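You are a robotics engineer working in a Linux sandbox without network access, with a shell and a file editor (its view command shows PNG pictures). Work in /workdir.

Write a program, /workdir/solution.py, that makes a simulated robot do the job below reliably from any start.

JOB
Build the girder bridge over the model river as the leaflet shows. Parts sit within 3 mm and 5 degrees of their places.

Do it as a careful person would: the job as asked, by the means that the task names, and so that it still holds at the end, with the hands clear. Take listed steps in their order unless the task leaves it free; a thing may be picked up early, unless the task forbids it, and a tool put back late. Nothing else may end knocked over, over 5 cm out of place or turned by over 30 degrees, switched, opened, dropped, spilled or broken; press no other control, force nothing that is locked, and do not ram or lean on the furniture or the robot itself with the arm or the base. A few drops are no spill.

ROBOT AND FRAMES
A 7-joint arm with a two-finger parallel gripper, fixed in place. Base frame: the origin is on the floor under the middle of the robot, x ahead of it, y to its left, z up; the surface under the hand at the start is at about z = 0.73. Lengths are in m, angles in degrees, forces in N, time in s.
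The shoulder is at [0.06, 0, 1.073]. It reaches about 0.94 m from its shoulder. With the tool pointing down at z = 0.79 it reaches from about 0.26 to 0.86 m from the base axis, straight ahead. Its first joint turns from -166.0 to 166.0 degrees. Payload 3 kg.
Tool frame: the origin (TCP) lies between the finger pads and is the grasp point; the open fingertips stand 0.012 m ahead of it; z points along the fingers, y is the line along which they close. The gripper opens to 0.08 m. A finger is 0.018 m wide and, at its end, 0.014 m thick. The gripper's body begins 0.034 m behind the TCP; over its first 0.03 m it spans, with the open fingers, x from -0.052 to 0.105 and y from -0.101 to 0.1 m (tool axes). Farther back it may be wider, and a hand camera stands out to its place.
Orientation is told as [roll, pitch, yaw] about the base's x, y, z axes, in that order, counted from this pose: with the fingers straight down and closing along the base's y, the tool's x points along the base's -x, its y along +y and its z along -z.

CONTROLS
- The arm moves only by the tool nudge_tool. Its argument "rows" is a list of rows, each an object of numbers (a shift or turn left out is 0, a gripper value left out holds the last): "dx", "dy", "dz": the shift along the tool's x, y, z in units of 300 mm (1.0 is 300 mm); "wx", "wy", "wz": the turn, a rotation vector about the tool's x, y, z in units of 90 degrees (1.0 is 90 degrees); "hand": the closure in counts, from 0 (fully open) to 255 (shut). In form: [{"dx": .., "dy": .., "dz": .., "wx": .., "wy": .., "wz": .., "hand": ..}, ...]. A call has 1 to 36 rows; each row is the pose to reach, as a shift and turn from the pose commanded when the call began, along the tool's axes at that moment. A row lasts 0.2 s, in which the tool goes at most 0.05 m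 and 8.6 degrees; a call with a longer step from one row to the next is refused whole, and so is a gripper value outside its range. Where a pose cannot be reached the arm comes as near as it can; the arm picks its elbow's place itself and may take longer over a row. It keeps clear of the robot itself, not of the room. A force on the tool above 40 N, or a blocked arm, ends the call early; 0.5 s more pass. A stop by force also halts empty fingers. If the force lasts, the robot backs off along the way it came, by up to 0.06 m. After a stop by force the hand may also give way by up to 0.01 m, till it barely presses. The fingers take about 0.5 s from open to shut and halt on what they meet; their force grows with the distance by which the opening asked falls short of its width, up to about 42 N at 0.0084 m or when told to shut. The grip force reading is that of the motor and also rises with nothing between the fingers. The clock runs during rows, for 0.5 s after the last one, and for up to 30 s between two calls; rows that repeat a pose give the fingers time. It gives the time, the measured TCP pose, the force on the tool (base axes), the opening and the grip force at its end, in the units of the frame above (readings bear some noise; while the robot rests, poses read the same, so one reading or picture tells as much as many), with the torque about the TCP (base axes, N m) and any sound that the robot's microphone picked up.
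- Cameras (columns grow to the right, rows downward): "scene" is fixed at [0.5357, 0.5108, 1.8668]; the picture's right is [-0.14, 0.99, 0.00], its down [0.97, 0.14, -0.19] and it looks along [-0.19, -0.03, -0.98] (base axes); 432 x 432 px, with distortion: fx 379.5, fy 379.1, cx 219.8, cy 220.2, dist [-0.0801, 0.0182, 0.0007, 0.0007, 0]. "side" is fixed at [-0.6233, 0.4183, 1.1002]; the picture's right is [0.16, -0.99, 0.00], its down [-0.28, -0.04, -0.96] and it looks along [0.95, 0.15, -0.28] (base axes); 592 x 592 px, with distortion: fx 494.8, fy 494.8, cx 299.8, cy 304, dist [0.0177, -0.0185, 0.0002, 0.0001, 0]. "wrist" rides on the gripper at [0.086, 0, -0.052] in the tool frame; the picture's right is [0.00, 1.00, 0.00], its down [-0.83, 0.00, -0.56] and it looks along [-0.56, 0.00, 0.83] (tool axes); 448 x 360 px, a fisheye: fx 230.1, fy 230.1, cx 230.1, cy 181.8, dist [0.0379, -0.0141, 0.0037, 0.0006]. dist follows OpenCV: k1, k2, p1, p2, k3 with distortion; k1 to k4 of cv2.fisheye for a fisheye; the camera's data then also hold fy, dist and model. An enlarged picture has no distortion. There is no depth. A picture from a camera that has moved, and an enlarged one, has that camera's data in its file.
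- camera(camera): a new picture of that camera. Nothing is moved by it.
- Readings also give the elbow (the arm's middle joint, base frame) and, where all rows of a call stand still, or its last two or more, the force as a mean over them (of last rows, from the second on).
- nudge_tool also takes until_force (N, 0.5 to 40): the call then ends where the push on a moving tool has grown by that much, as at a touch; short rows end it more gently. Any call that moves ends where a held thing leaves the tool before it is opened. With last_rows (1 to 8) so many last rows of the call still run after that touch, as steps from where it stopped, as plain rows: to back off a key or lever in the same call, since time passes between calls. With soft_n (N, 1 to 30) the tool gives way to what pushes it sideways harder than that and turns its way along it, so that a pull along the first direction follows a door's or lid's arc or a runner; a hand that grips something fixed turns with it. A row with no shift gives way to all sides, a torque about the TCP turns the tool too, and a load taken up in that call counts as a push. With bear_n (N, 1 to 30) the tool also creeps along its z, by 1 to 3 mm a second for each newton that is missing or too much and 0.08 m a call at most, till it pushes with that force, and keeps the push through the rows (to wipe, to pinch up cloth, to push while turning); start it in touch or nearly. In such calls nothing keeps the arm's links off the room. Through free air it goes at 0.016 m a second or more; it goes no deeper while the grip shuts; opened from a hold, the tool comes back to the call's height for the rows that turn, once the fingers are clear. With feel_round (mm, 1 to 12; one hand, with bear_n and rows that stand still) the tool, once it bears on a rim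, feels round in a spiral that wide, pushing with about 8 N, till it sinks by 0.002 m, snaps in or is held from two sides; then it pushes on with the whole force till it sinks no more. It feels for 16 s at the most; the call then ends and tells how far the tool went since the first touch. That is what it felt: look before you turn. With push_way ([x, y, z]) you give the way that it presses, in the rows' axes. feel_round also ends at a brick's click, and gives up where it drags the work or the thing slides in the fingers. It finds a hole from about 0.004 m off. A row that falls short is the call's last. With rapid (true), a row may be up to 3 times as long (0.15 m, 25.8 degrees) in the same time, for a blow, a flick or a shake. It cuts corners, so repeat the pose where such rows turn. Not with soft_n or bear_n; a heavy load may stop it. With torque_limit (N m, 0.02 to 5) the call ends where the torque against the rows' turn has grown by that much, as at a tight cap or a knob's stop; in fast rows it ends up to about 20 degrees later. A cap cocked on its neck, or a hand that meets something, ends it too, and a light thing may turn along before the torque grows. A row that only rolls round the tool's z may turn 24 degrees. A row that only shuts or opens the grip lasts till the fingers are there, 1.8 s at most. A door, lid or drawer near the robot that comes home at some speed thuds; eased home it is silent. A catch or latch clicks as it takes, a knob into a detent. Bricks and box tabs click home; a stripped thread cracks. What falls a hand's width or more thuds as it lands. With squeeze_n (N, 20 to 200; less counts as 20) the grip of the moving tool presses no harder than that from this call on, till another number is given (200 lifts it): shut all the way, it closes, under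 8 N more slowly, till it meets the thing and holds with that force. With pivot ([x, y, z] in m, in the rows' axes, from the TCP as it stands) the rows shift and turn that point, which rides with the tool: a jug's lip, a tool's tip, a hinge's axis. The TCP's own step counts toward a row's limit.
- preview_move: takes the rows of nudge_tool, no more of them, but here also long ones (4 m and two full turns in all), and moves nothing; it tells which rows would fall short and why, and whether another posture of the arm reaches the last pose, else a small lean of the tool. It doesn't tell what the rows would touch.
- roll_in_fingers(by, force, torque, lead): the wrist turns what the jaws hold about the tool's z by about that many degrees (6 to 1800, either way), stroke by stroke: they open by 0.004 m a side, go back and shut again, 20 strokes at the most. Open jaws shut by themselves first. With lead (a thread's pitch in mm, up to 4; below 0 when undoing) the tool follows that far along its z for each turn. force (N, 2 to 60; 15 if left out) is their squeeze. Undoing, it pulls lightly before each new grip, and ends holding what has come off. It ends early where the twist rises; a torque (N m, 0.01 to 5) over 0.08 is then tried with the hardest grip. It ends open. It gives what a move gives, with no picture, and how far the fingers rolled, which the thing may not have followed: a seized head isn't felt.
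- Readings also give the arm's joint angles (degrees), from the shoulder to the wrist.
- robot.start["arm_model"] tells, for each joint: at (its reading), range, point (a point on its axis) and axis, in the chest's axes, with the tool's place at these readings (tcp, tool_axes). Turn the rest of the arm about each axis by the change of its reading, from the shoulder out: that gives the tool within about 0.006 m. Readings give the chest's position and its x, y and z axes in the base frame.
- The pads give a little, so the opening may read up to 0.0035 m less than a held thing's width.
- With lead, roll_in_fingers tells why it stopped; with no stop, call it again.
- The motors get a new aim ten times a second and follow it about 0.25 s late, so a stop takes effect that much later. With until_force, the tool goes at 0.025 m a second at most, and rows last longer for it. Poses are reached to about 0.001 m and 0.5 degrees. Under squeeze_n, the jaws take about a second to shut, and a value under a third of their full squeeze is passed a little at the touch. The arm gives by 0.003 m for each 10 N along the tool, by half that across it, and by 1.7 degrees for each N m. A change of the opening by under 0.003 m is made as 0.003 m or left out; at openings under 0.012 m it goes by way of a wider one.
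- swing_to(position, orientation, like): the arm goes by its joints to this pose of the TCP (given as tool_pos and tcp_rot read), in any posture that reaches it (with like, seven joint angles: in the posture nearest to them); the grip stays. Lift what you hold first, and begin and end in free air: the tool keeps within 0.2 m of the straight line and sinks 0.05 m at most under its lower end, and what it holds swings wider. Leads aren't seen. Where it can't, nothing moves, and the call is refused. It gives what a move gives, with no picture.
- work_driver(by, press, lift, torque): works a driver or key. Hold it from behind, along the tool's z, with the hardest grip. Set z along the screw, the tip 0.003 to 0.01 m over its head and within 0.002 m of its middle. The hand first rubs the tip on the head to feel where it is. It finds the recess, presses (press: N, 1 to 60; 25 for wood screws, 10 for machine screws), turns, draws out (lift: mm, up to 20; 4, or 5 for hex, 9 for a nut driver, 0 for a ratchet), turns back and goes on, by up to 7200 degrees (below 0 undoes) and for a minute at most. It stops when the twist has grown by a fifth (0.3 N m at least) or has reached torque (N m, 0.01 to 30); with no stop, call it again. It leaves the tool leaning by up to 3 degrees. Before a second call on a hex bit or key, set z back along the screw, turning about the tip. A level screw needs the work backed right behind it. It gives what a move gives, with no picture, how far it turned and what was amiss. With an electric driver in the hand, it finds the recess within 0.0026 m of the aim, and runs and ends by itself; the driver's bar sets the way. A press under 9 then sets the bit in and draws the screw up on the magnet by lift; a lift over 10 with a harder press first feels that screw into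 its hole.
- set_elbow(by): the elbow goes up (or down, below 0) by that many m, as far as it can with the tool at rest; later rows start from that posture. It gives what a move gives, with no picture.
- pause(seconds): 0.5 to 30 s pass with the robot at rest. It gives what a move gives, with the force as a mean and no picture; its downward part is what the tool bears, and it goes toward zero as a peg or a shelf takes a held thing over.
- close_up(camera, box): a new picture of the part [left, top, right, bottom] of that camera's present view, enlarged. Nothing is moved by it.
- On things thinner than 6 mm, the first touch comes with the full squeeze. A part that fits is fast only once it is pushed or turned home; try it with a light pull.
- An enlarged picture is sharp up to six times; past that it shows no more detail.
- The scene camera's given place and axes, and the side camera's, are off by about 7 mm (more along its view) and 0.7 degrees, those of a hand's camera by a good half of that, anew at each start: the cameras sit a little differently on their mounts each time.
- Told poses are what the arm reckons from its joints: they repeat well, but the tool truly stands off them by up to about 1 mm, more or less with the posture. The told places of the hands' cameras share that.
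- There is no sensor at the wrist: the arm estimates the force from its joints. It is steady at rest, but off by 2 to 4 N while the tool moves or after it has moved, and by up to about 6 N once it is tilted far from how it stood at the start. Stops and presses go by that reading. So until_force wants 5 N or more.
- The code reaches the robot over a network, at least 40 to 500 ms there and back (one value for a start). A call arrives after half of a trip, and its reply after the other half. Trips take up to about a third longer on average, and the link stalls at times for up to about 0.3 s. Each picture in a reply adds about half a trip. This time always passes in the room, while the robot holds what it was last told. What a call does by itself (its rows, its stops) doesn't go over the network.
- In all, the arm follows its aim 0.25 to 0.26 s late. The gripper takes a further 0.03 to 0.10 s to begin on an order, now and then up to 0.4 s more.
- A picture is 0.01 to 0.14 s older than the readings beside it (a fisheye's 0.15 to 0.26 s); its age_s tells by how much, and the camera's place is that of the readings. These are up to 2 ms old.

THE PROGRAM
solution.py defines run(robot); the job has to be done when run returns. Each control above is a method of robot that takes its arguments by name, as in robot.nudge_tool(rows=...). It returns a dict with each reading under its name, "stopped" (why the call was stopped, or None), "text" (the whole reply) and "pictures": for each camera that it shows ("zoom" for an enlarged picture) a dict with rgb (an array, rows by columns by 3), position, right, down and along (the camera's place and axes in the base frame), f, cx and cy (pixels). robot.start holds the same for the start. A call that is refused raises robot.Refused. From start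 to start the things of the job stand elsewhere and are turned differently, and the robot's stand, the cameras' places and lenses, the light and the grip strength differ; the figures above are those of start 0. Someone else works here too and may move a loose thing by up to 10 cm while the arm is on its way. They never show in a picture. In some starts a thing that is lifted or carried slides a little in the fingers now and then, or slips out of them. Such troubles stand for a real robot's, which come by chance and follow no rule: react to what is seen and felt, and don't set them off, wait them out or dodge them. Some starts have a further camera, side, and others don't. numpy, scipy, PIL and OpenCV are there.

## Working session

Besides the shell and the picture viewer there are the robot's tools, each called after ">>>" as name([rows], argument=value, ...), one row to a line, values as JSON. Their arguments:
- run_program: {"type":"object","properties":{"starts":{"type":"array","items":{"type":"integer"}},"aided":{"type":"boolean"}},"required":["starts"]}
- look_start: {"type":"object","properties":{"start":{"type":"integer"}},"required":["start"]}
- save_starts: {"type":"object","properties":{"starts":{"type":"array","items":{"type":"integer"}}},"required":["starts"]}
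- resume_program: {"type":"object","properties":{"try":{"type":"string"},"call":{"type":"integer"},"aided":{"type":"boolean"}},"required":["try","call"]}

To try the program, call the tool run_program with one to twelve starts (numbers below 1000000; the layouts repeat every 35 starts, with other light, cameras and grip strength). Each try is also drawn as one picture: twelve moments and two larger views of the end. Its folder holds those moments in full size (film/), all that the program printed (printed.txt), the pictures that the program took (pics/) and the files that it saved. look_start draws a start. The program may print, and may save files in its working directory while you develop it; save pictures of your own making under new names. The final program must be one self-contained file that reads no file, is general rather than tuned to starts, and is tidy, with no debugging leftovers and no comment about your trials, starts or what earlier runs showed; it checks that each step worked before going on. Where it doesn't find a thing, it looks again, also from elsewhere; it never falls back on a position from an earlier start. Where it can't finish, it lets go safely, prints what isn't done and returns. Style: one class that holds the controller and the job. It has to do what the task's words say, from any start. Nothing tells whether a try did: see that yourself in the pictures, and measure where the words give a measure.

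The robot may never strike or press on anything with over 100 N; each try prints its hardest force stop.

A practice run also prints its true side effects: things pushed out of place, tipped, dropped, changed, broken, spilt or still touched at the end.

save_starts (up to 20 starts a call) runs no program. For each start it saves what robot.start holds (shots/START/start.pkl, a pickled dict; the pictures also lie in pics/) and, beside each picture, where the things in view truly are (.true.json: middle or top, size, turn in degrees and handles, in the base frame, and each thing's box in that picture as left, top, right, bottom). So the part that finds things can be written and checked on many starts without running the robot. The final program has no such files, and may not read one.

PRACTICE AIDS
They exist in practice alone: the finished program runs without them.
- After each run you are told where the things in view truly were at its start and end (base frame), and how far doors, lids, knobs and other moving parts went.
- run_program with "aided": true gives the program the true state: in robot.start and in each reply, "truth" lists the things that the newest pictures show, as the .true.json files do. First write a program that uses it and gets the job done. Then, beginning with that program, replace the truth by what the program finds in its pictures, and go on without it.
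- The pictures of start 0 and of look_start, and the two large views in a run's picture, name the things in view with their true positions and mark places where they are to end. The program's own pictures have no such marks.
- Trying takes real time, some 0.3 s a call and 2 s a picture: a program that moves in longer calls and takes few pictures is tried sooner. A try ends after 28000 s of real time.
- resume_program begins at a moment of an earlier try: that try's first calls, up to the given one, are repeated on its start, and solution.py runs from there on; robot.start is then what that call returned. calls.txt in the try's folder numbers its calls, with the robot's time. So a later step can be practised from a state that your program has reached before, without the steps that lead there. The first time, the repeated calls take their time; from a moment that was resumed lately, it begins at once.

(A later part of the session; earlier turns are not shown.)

```bash
cd /workdir; ls dev; ls runs/050_start2010
```

```text
L.sh
drops.py
drops2.py
ed.py
err.py
exp_hold.py
explib.py
fallen.py
fine.py
flip.py
footer.py
hist.py
hist2.py
holds.py
light.py
m.py
mc.py
meas.py
mk.sh
ms.py
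offline.py
res.py
resume.py
rh.py
slides.py
solution_043.py
solution_050.py
sum.py
surv.py
sw2.py
sw3.py
sway.py
tints.py
tr.py
truth.py
unused.py
vis.py
walls.py
calls.txt
film
film.png
pics
printed.txt
solution.py
```

View /workdir/runs/050_start2019/film.png

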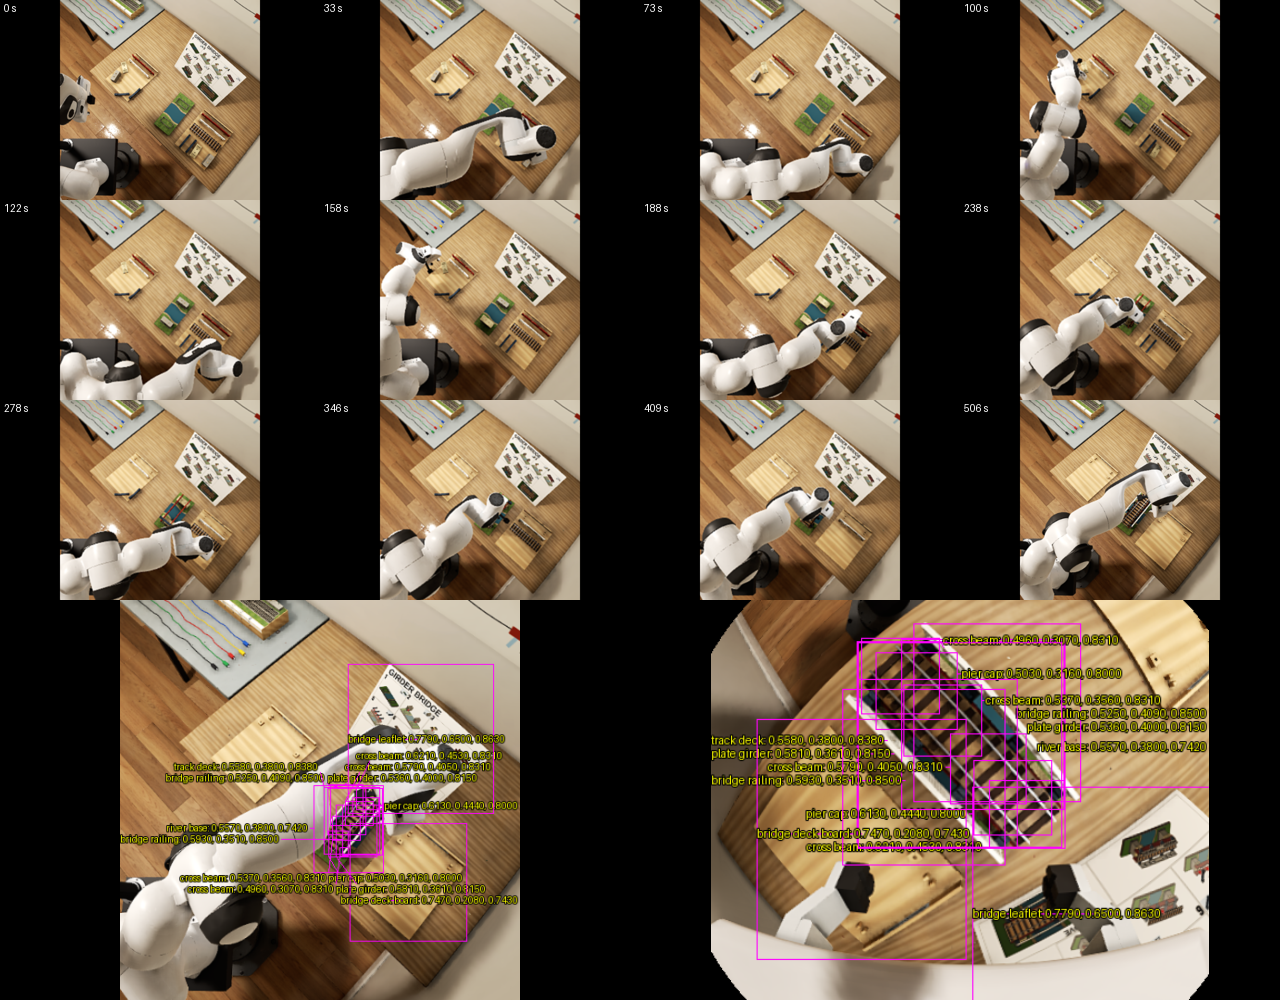

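```bash
cd /workdir; cat dev/err.py; cat dev/res.py | head -40; cat runs/050_start2019/printed.txt; tail -3 runs/050_start2019/calls.txt
```

```text
"""errors of the finished bridge against the base, from the last truth"""
import sys,glob,pickle,numpy as np
NOM={'stone pier':[(x,0) for x in(-85,85)],'pier cap':[(x,0) for x in(-85,85)],'plate girder':[(0,y) for y in(-30,30)],'cross beam':[(x,0) for x in(-96,-32,32,96)],'track deck':[(0,0)],'bridge railing':[(0,y) for y in(-45,45)]}
for pat in sys.argv[1:]:
  for f in sorted(glob.glob(f'/workdir/runs/{pat}*/log.pkl')):
    P=pickle.load(open(f,'rb'))[0]; T=P[-1]['truth']
    if not T or not any(t['name']=='river base' for t in T): continue
    B=next(t for t in T if t['name']=='river base'); c=np.array(B['centre'][:2])*1000; a=np.radians(B['yaw'])
    R=np.array([[np.cos(a),np.sin(a)],[-np.sin(a),np.cos(a)]]); out={}
    for t in T:
        if t['name'] in NOM:
            p=R@(np.array(t['centre'][:2])*1000-c); e=min((p-n for n in NOM[t['name']]),key=np.linalg.norm); out.setdefault(t['name'].split()[1][:3],[]).append(e)
    if max(np.linalg.norm(e) for v in out.values() for e in v)>10: continue
    print(f[14:26],' '.join(f'{k}'+''.join(f'({e[0]:.0f},{e[1]:.0f})' for e in v).replace('-0','0') for k,v in out.items()),f'max {max(np.linalg.norm(e) for v in out.values() for e in v):.1f}')

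import base64 as _b64
_ST, _START = _pk.loads(_b64.b64decode(b'gASVchgAAAAAAAB9lCiMBGJhc2WUjBZudW1weS5fY29yZS5tdWx0aWFycmF5lIwMX3JlY29uc3RydWN0lJOUjAVudW1weZSMB25kYXJyYXmUk5RLAIWUQwFilIeUUpQoSwFLBEsEhpRoBYwFZHR5cGWUk5SMAmY4lImIh5RSlChLA4wBPJROTk5K/////0r/////SwB0lGKJQ4AsYUHh5FbuP4WgyKhOWdQ/qoAeLkn3Aj/GVH7mrTeEQCG9Ro9OWdS/N9I/zeRW7j9olKpEuVYzvzXjVzS7JklAG7dzugHLIL9BPVFT2ZQxP5pERuj//+8/dm5zJM/bhkAAAAAAAAAAAAAAAAAAAAAAAAAAAAAAAAAAAAAAAADwP5R0lGKMBmJvYXJkc5RdlChoBGgHSwCFlGgJh5RSlChLAUsESwSGlGgRiUOApgAQcdr2h7/RIJECcP/vP61AqVOLk0S/vcD91ZnZhECCu9VqcP/vvx5vHKbT9oe/+NOrZ0cTFj9v5VnjCB91QBVvU8PLJRQ/Z9eEE3ObRD/7+T+U///vP+blWfMdzoZAAAAAAAAAAAAAAAAAAAAAAAAAAAAAAAAAAAAAAAAA8D+UdJRiaARoB0sAhZRoCYeUUpQoSwFLBEsEhpRoEYlDgOuwUlwfVse/kxcOYLJ27z9wkv9yd/tSPwvPbqhJT4RAPptda7N277/6PfsRJFbHv+lYy0kkFzo/Cc6zti5vb8Bn0cp+hL9DP4QUsNCXeVG/Ec8gbf7/7z9itoPGscuGQAAAAAAAAAAAAAAAAAAAAAAAAAAAAAAAAAAAAAAAAPA/lHSUYmWMBWxvb3NllF2UjAV0cmFja5RoBGgHSwCFlGgJh5RSlChLAUsESwSGlGgRiUOAuoXKvWE87j9lf/5sTtHUPyaj2jnvQqO/ZBtLAds/hEAysi2RFfTUv1gBw+rCF+4/AvI6uQCLt7/j1R/freZJQAd9N459YXY/HCTjb+1luT/TkYv0ddfvP8kq2Vh5AopAAAAAAAAAAAAAAAAAAAAAAAAAAAAAAAAAAAAAAAAA8D+UdJRihpRhjAVidWlsdJRdlCiMBHBpZXKUaARoB0sAhZRoCYeUUpQoSwFLBEsEhpRoEYlDgAAAAAAAALA8AAAAAAAA8L8AAAAAAAAAAAAAAAAAQFXAAAAAAAAA8D8AAAAAAACwPAAAAAAAAAAAAAAAAAAAAAAAAAAAAAAAAAAAAAAAAAAAAAAAAAAA8D8AAAAAAAAuQAAAAAAAAAAAAAAAAAAAAAAAAAAAAAAAAAAAAAAAAPA/lHSUYoaUaDBoBGgHSwCFlGgJh5RSlChLAUsESwSGlGgRiUOAAAAAAAAAsDwAAAAAAADwvwAAAAAAAAAAAAAAAABAVUAAAAAAAADwPwAAAAAAALA8AAAAAAAAAAAAAAAAAAAAAAAAAAAAAAAAAAAAAAAAAAAAAAAAAADwPwAAAAAAAC5AAAAAAAAAAAAAAAAAAAAAAAAAAAAAAAAAAAAAAAAA8D+UdJRihpSMA2NhcJRoBGgHSwCFlGgJh5RSlChLAUsESwSGlGgRiUOAAAAAAAAAsDwAAAAAAADwvwAAAAAAAAAAAAAAAABAVcAAAAAAAADwPwAAAAAAALA8AAAAAAAAAAAAAAAAAAAAAAAAAAAAAAAAAAAAAAAAAAAAAAAAAADwPwAAAAAAgE5AAAAAAAAAAAAAAAAAAAAAAAAAAAAAAAAAAAAAAAAA8D+UdJRihpRoP2gEaAdLAIWUaAmHlFKUKEsBSwRLBIaUaBGJQ4AAAAAAAACwPAAAAAAAAPC/AAAAAAAAAAAAAAAAAEBVQAAAAAAAAPA/AAAAAAAAsDwAAAAAAAAAAAAAAAAAAAAAAAAAAAAAAAAAAAAAAAAAAAAAAAAAAPA/AAAAAACATkAAAAAAAAAAAAAAAAAAAAAAAAAAAAAAAAAAAAAAAADwP5R0lGKGlIwGZ2lyZGVylGgEaAdLAIWUaAmHlFKUKEsBSwRLBIaUaBGJQ4AAAAAAAADwPwAAAAAAAAAAAAAAAAAAAAAAAAAAAAAAAAAAAAAAAAAAAAAAAAAA8D8AAAAAAAAAAAAAAAAAAD7AAAAAAAAAAAAAAAAAAAAAAAAAAAAAAPA/AAAAAABAUEAAAAAAAAAAAAAAAAAAAAAAAAAAAAAAAAAAAAAAAADwP5R0lGKGlGhOaARoB0sAhZRoCYeUUpQoSwFLBEsEhpRoEYlDgAAAAAAAAPA/AAAAAAAAAAAAAAAAAAAAAAAAAAAAAAAAAAAAAAAAAAAAAAAAAADwPwAAAAAAAAAAAAAAAAAAPkAAAAAAAAAAAAAAA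AAAAAAAAAAAAAAA8D8AAAAAAEBQQAAAAAAAAAAAAAAAAAAAAAAAAAAAAAAAAAAAAAAAAPA/lHSUYoaUjApjcm9zcyBiZWFtlGgEaAdLAIWUaAmHlFKUKEsBSwRLBIaUaBGJQ4AAAAAAAACwPAAAAAAAAPC/AAAAAAAAAAAAAAAAAABYwAAAAAAAAPA/AAAAAAAAsDwAAAAAAAAAAAAAAAAAAAAAAAAAAAAAAAAAAAAAAAAAAAAAAAAAAPA/AAAAAACAVkAAAAAAAAAAAAAAAAAAAAAAAAAAAAAAAAAAAAAAAADwP5R0lGKGlGhdaARoB0sAhZRoCYeUUpQoSwFLBEsEhpRoEYlDgAAAAAAAALA8AAAAAAAA8L8AAAAAAAAAAAAAAAAAAFhAAAAAAAAA8D8AAAAAAACwPAAAAAAAAAAAAAAAAAAAAAAAAAAAAAAAAAAAAAAAAAAAAAAAAAAA8D8AAAAAAIBWQAAAAAAAAAAAAAAAAAAAAAAAAAAAAAAAAAAAAAAAAPA/lHSUYoaUaF1oBGgHSwCFlGgJh5RSlChLAUsESwSGlGgRiUOAAAAAAAAAsDwAAAAAAADwvwAAAAAAAAAAAAAAAAAAQMAAAAAAAADwPwAAAAAAALA8AAAAAAAAAAAAAAAAAAAAAAAAAAAAAAAAAAAAAAAAAAAAAAAAAADwPwAAAAAAgFZAAAAAAAAAAAAAAAAAAAAAAAAAAAAAAAAAAAAAAAAA8D+UdJRihpRoXWgEaAdLAIWUaAmHlFKUKEsBSwRLBIaUaBGJQ4AAAAAAAACwPAAAAAAAAPC/AAAAAAAAAAAAAAAAAABAQAAAAAAAAPA/AAAAAAAAsDwAAAAAAAAAAAAAAAAAAAAAAAAAAAAAAAAAAAAAAAAAAAAAAAAAAPA/AAAAAACAVkAAAAAAAAAAAAAAAAAAAAAAAAAAAAAAAAAAAAAAAADwP5R0lGKGlIwHcmFpbGluZ5RoBGgHSwCFlGgJh5RSlChLAUsESwSGlGgRiUOAAAAAAAAA8D8AAAAAAAAAAAAAAAAAAAAAAAAAAAAAAAAAAAAAAAAAAAAAAAAAAPA/AAAAAAAAAAAAAAAAAIBGwAAAAAAAAAAAAAAAAAAAAAAAAAAAAADwPwAAAAAAAFlAAAAAAAAAAAAAAAAAAAAAAAAAAAAAAAAAAAAAAAAA8D+UdJRihpRoemgEaAdLAIWUaAmHlFKUKEsBSwRLBIaUaBGJQ4AAAAAAAADwPwAAAAAAAAAAAAAAAAAAAAAAAAAAAAAAAAAAAAAAAAAAAAAAAAAA8D8AAAAAAAAAAAAAAAAAgEZAAAAAAAAAAAAAAAAAAAAAAAAAAAAAAPA/AAAAAAAAWUAAAAAAAAAAAAAAAAAAAAAAAAAAAAAAAAAAAAAAAADwP5R0lGKGlGWMBGhlbGSUTowEdG9vbJRoBGgHSwCFlGgJh5RSlChLAUsESwSGlGgRiUOAX1Og+8FU7r/5TVKI+mXUP7G2tOP/UFe/5RCaa1w1hEBwvfCiB2bUP5ddzDuzVO4/7vWBSyHzbb/yTZNLqSZJQMhdNpQDEig/OAHWc0ANcL/0hGLc7//vv8WsYyzdN4xAAAAAAAAAAAAAAAAAAAAAAAAAAAAAAAAAAAAAAAAA8D+UdJRijAVtb3VudJRoBGgHSwCFlGgJh5RSlChLAUsESwSGlGgRiUOAMTayvuz/7z/NpWYF8iBsP8/QmkGXAGW/jtlJnQT2xL/nvNB19CBsv8lDFqPz/+8/hoVobMsOxj61l/y87NjtPwHlUP2TAGU/z86osevk2T7mg5sb+f/vP1vF5xtieAJAAAAAAAAAAAAAAAAAAAAAAAAAAAAAAAAAAAAAAAAA8D+UdJRijARyb29tlF2UKIwHbGVhZmxldJRoBGgHSwCFlGgJh5RSlChLAUsESwSGlGgRiUOADQNxDqgsgj/ETSVavRLgP6NAdzFBq+u/ZJkdqoRAjEDowmkYo//vv6Pho9Bck1w/d3GwBYHxgr9t/yIlIzE4QA8o6My/tGm/C71fAZ2r6z8+/HslrxLgP9J313yQEodAAAAAAAAAAAAAAAAAAAAAAAAAAAAAAAAAAAAAAAAA8D+UdJRihpSMBHdhbGyUaARoB0sAhZRoCYeUUpQoSwFLBEsEhpRoEYlDgENCpzyt/++/4POdSg4Kgr9vkv9yd/tSP0NoEyakOoRAXDtV5UwKgj+VNT54rv/vv+hYy0kkFzo/V8CUWbQDgcASk6XekexSP26UbcUZwjo/EM8gbf7/7z8Vrr/HpsyGQAAAAAAAAAAAAAAAAAAAAAAAAAAAAAAAAAAAAAAAAPA/lHSUYoaUZXV9lCiMB3N0b3BwZWSUTowBdJRHAAAAAAAAAACMCHRvb2xfcG9zlF2UK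Ec/3NNahYeT3ke/z/lyR0U470c/8RfBvaURnWWMB3RjcF9yb3SUXZQoRwAAAAAAAAAAR7/JmZmZmZmaR7+5mZmZmZmaZYwLd3Jpc3RfZm9yY2WUXZQoRwAAAAAAAAAARwAAAAAAAAAARwAAAAAAAAAAZYwGdG9ycXVllF2UKEcAAAAAAAAAAEcAAAAAAAAAAEcAAAAAAAAAAGWMBXdpZHRolEc/tHrhR64Ue4wMZmluZ2VyX2ZvcmNllEcAAAAAAAAAAIwMam9pbnQgYW5nbGVzlF2UKEdAMmZmZmZmZkfANYAAAAAAAEfAR9mZmZmZmkdAYMZmZmZmZkfAMczMzMzMzUdATtmZmZmZmkfAMoAAAAAAAGWMBWVsYm93lF2UKEc/k3S8an7520e/s/5ckdFOPEc/9jGPxQSBb2WMDmNoZXN0IHBvc2l0aW9ulF2UKEeAAAAAAAAAAEe/Gjbi6xxDLUc/8SsCDEm6XmWMCmNoZXN0IGF4ZXOUXZQoXZQoRz/wAAAAAAAARz86NuLrHEMtRwAAAAAAAAAAZV2UKEe/Ojbi6xxDLUc/8AAAAAAAAEcAAAAAAAAAAGVdlChHAAAAAAAAAABHAAAAAAAAAABHP/AAAAAAAABlZYwIcGljdHVyZXOUfZQojAVzY2VuZZR9lCiMCHBvc2l0aW9ulGgEaAdLAIWUaAmHlFKUKEsBSwOFlGgOjAJmOJSJiIeUUpQoSwNoEk5OTkr/////Sv////9LAHSUYolDGHL5D+m3r98/4XoUrkfh0r8ep+hILv/7P5R0lGKMBXJpZ2h0lGgEaAdLAIWUaAmHlFKUKEsBSwOFlGjNiUMYFmpN845T7D9LWYY41sXdvwAAAAAAAAAAlHSUYowEZG93bpRoBGgHSwCFlGgJh5RSlChLAUsDhZRozYlDGHrHKTqSy9u/ppvEILBy6r96pSxDHOvWv5R0lGKMBWFsb25nlGgEaAdLAIWUaAmHlFKUKEsBSwOFlGjNiUMYpb3BFyZTxT99PzVeuknUP3DOiNLe4O2/lHSUYowBZpRHQHdUzMzMzM2MAmN4lEdAa3mZmZmZmowCY3mUR0BrhmZmZmZmjAJmeZRHQHdQAAAAAACMBGRpc3SUaARoB0sAhZRoCYeUUpQoSwFLBYWUaM2JQyiM22gAb4G0v8IXJlMFo5I/x7q4jQbwRj/HuriNBvBGPwAAAAAAAAAAlHSUYowFbW9kZWyUjAZyYWRpYWyUjAVhZ2Vfc5RHP7FocrAgxJyMA3JnYpRNsAFNsAFLA4eUdYwFd3Jpc3SUfZQojAhwb3NpdGlvbpRoBGgHSwCFlGgJh5RSlChLAUsDhZRozYlDGLKd76fGS9c/xLEubqMB0L8hsHJoke3xP5R0lGKMBXJpZ2h0lGgEaAdLAIWUaAmHlFKUKEsBSwOFlGjNiUMY/Knx0k1iYD8AAAAAAADwPy1DHOviNiq/lHSUYowEZG93bpRoBGgHSwCFlGgJh5RSlChLAUsDhZRozYlDGGpN845TdOo/LUMc6+I2Wr8AAAAAAADiP5R0lGKMBWFsb25nlGgEaAdLAIWUaAmHlFKUKEsBSwOFlGjNiUMYAAAAAAAA4j+U9gZfmExVv2pN845TdOq/lHSUYmjmR0BswzMzMzMzjAJjeJRHQGzDMzMzMzOMAmN5lEdAZrmZmZmZmowCZnmUR0BswzMzMzMzjARkaXN0lGgEaAdLAIWUaAmHlFKUKEsBSwSFlGjNiUMgumsJ+aBnoz//If32deCMv6yt2F92T24/YTJVMCqpQz+UdJRijAVtb2RlbJSMB2Zpc2hleWWUjAVhZ2Vfc5RHP8WhysCDEm9o9E1oAU3AAUsDh5R1jARzaWRllH2UKIwIcG9zaXRpb26UaARoB0sAhZRoCYeUUpQoSwFLA4WUaM2JQxjf4AuTqYKhP/rt68A5I+Y/WvW52or98D+UdJRijAVyaWdodJRoBGgHSwCFlGgJh5RSlChLAUsDhZRozYlDGLUV+8vuyeW/j+TyH9Jv578AAAAAAAAAAJR0lGKMBGRvd26UaARoB0sAhZRoCYeUUpQoSwFLA4WUaM2JQxiEns2qz9XGv2Kh1jTvOMU/KH6MuWsJ77+UdJRijAVhbG9uZ5RoBGgHSwCFlGgJh5RSlChLAUsDhZRozYlDGF8pyxDHuuY/p+hILv8h5b/nHafoSC7Pv5R0lGJo5kdAgLszMzMzM4wCY3iUR0ByvMzMzMzNjAJjeZRHQHMAAAAAAACMAmZ5lEdAgLwAAAAAAIwEZGlzdJRoBGgHSwCFlGgJh5RSlChLAUsFhZRozYlDKHKKjuTyH5I/i2zn+6nxkr8tQxzr4jYqPy1DHOviNho/AAAAAAAAAACUdJRijAVtb2RlbJSMBnJhZ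GlhbJSMBWFnZV9zlEc/t41P3ztkWmj0TVACTVACSwOHlHV1jAlhcm1fbW9kZWyUfZQojAJhdJRdlChHQDJwo9cKPXFHwDV1wo9cKPZHwEfgAAAAAABHQGDGFHrhR65HwDHKPXCj1wpHQE7YUeuFHrhHwDKCj1wo9cNljAVyYW5nZZRdlChdlChHwGSAAAAAAABHQGSAAAAAAABlXZQoR8BYwAAAAAAAR0BYwAAAAAAAZV2UKEfAZIAAAAAAAEdAZIAAAAAAAGVdlChHQBgAAAAAAABHQGXAAAAAAABlXZQoR8BkgAAAAAAAR0BkgAAAAAAAZV2UKEfAQIAAAAAAAEdAZmAAAAAAAGVdlChHwGogAAAAAABHQF3AAAAAAABlZYwFcG9pbnSUXZQoXZQoRz+uuFHrhR64RwAAAAAAAAAARwAAAAAAAAAAZV2UKEc/rrhR64UeuEcAAAAAAAAAAEcAAAAAAAAAAGVdlChHv6lyR0U47zVHv6K9PDYRNAVHP9LSiM5wOvtlXZQoRz+TC+De0ojOR7+0BOpKjBVNRz/UHyEtdzGQZV2UKEc/13S8an7520e/zGc4HX2/SEc/yeGwiaAnUmVdlChHP9d0vGp++dtHv8xnOB19v0hHP8nhsImgJ1JlXZQoRz/c0BOpKjBVR7/P/Lkjopx4Rz+4bCJoCdSVZWWMBGF4aXOUXZQoXZQoRwAAAAAAAAAARwAAAAAAAAAARz/wAAAAAAAAZV2UKEe/1D/lyR0U5Ec/7lruYx+KCUcAAAAAAAAAAGVdlChHv9Y24uscQy1Hv72eg+QlruZHP+3IS13MY/FlXZQoRz/cNhE0BOpLRz/rYraufVZtRz/RVMmF8G9pZV2UKEc/6rxqfvnbI0e/0fpD/lyR0Ue/3jopx3mmtWVdlChHP9RxDLKV6eJHP+5SvTw2ETRHP1o24uscQy1lXZQoRz9mHk92X9iuRz9G8AaNuLrHR7/wAAAAAAAAZWWMBnNsaWRlc5RdlCiJiYmJiYmJZYwDdGNwlF2UKEc/3NT987ZFoke/z/lyR0U470e/ctdzGPxQSGWMCXRvb2xfYXhlc5RdlChdlChHv/AAAAAAAABHP2BiTdLxqfxHv2YeT3Zf2K5lXZQoRz9gYk3S8an8Rz/wAAAAAAAARz9G8AaNuLrHZV2UKEc/Zh5Pdl/Yrkc/RvAGjbi6x0e/8AAAAAAAAGVldXWGlC4='))
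for _p in _START['pictures'].values(): _p['rgb'] = np.zeros(_p['rgb'], 'u1')
def run(robot):
    p = _Proxy(robot); p.start = _START; b = p.b = BridgeBuilder(p); b.note(robot.start); p.C = b.tool.copy(); st = _ST
    SH = {s.name: s for s in (BASE, PIER, CAP, GIRDER, BEAM, TRACK, RAILING, BOARD, LEAFLET)}; SH['wall'] = WALL
    b.base = st['base']; b.boards = st['boards']; b.mount = st['mount']; b.focus = b.tool
    b.loose = [Record(shape=SH[n], pose=q, score=.6, merit=.2) for n, q in st['loose']]
    b.built = [s for s in STEPS if any(n == s.shape.name and np.allclose(q, s.place) for n, q in st['built'])]
    b.pending = [s for s in STEPS if not any(s is t for t in b.built)]
    b.room_things += [(SH[n], q) for n, q in st['room']]
    b.survey = lambda: None
    goal = len(b.built) + 99; adv = b.advance
    def advance(**k):
        if len(b.built) >= goal: raise KeyError('dev: far enough')
        return adv(**k)
    b.advance = advance
    try: b.run()
    except Exception: _say(_tb.format_exc()); print(_tb.format_exc()[-100:])
    finally: _pk.dump((_PICS, []), open('log.pkl', 'wb')); _say('end')
Trouble: the fingers did not close on the cross beam.
The bridge is built.
357 498.3 s close_up
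358 505.3 s nudge_tool
359 506.1 s nudge_tool
```

```bash
cd /workdir; cat > dev/ends.py <<'E'
"""errors of the finished bridge from pasted true end positions: 'start base(x y yaw) | then x y pairs in mm'"""
import sys,numpy as np
NOM=[(x,0) for x in(-85,85,-96,-32,32,96,0)]+[(0,y) for y in(-30,30,-45,45)]
for line in sys.stdin:
    if not line.strip(): continue
    v=list(map(float,line.split())); s,c,a0=int(v[0]),np.array(v[1:3]),v[3]; P=np.reshape(v[4:],(-1,2))
    out=[]
    for da in (0,):
        a=np.radians(a0+da); R=np.array([[np.cos(a),np.sin(a)],[-np.sin(a),np.cos(a)]])
        E=[min((R@(p-c)-n for n in NOM),key=np.linalg.norm) for p in P]
        used=[min(range(len(NOM)),key=lambda k:np.linalg.norm(R@(p-c)-NOM[k])) for p in P]
    print(s,len(P),'parts, places',len(set(used)),'max %.1f'%max(map(np.linalg.norm,E)),' '.join('%.1f'%np.linalg.norm(e) for e in E))
E
python dev/ends.py <<'E'
2010 268 503 42 205 446 206 446 289 481 198 438 340 567 239 536 331 561 331 560 248 525 292 525 245 482 299 470 270 504
2011 513 18 161 433 45 433 45 523 46 483 28 544 7 527 60 594 -9 593 -9 504 -10 604 -13 422 49 499 -25 513 18
2012 459 540 -50 405 605 405 606 437 520 399 613 439 564 425 511 514 474 514 474 483 559 480 515 521 466 494 568 460 539
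2013 360 455 -119 401 529 320 381 334 471 407 540 376 484 321 477 319 381 400 530 387 441 345 428 315 371 400 433 360 455
2014 374 389 -149 301 345 302 345 389 364 292 339 401 406 351 427 446 434 446 433 358 415 347 373 456 439 398 351 374 389
2015 221 482 137 159 541 158 541 241 504 150 548 197 504 252 514 282 424 282 424 200 461 243 461 290 416 189 449 220 482
2016 427 550 -45 487 490 368 611 406 529 360 618 405 573 396 518 368 610 487 490 449 572 450 528 495 482 459 582 428 549
2017 349 495 46 290 434 290 433 370 474 327 471 370 518 383 463 407 557 408 556 327 515 416 564 283 425 316 525 348 494
2018 446 489 42 383 432 509 546 426 511 471 510 375 425 417 522 509 546 384 432 467 467 423 467 518 553 476 456 446 488
2019 557 380 49 613 445 613 444 536 400 579 405 621 453 525 409 502 316 503 316 581 361 537 356 496 307 593 351 558 380
E
```

```text
2010 13 parts, places 11 max 2.2 0.2 1.2 1.0 1.5 0.7 1.2 1.1 0.2 0.3 0.6 0.9 1.0 2.2
2011 13 parts, places 11 max 0.9 0.8 0.8 0.4 0.5 0.9 0.9 0.9 0.8 0.8 0.3 0.3 0.8 0.0
2012 13 parts, places 11 max 1.8 0.6 1.1 1.2 1.8 0.8 0.5 1.0 1.0 1.1 0.6 0.5 1.1 1.4
2013 13 parts, places 11 max 1.5 0.4 1.3 1.5 1.1 1.1 0.4 0.4 1.4 0.9 1.1 1.5 0.7 0.0
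2014 13 parts, places 11 max 1.5 0.3 0.9 0.8 0.6 0.7 0.6 1.5 0.9 0.6 0.6 0.6 1.0 0.0
2015 13 parts, places 11 max 1.6 1.0 1.3 0.5 1.0 0.6 1.0 1.2 1.2 1.1 1.6 1.3 1.3 1.0
2016 13 parts, places 11 max 1.4 0.1 1.4 0.3 0.9 0.7 0.8 1.1 0.1 1.1 0.7 0.2 0.3 1.4
2017 13 parts, places 11 max 1.8 0.2 0.9 0.6 1.0 1.2 1.8 1.4 0.2 0.9 0.3 1.2 1.4 1.4
2018 13 parts, places 11 max 1.3 0.2 0.2 0.3 1.3 0.4 1.2 0.2 1.2 1.0 1.0 0.7 0.5 1.0
2019 13 parts, places 11 max 2.1 0.9 0.3 1.7 1.3 1.2 2.0 0.8 1.8 1.5 1.0 2.1 2.1 1.0
```

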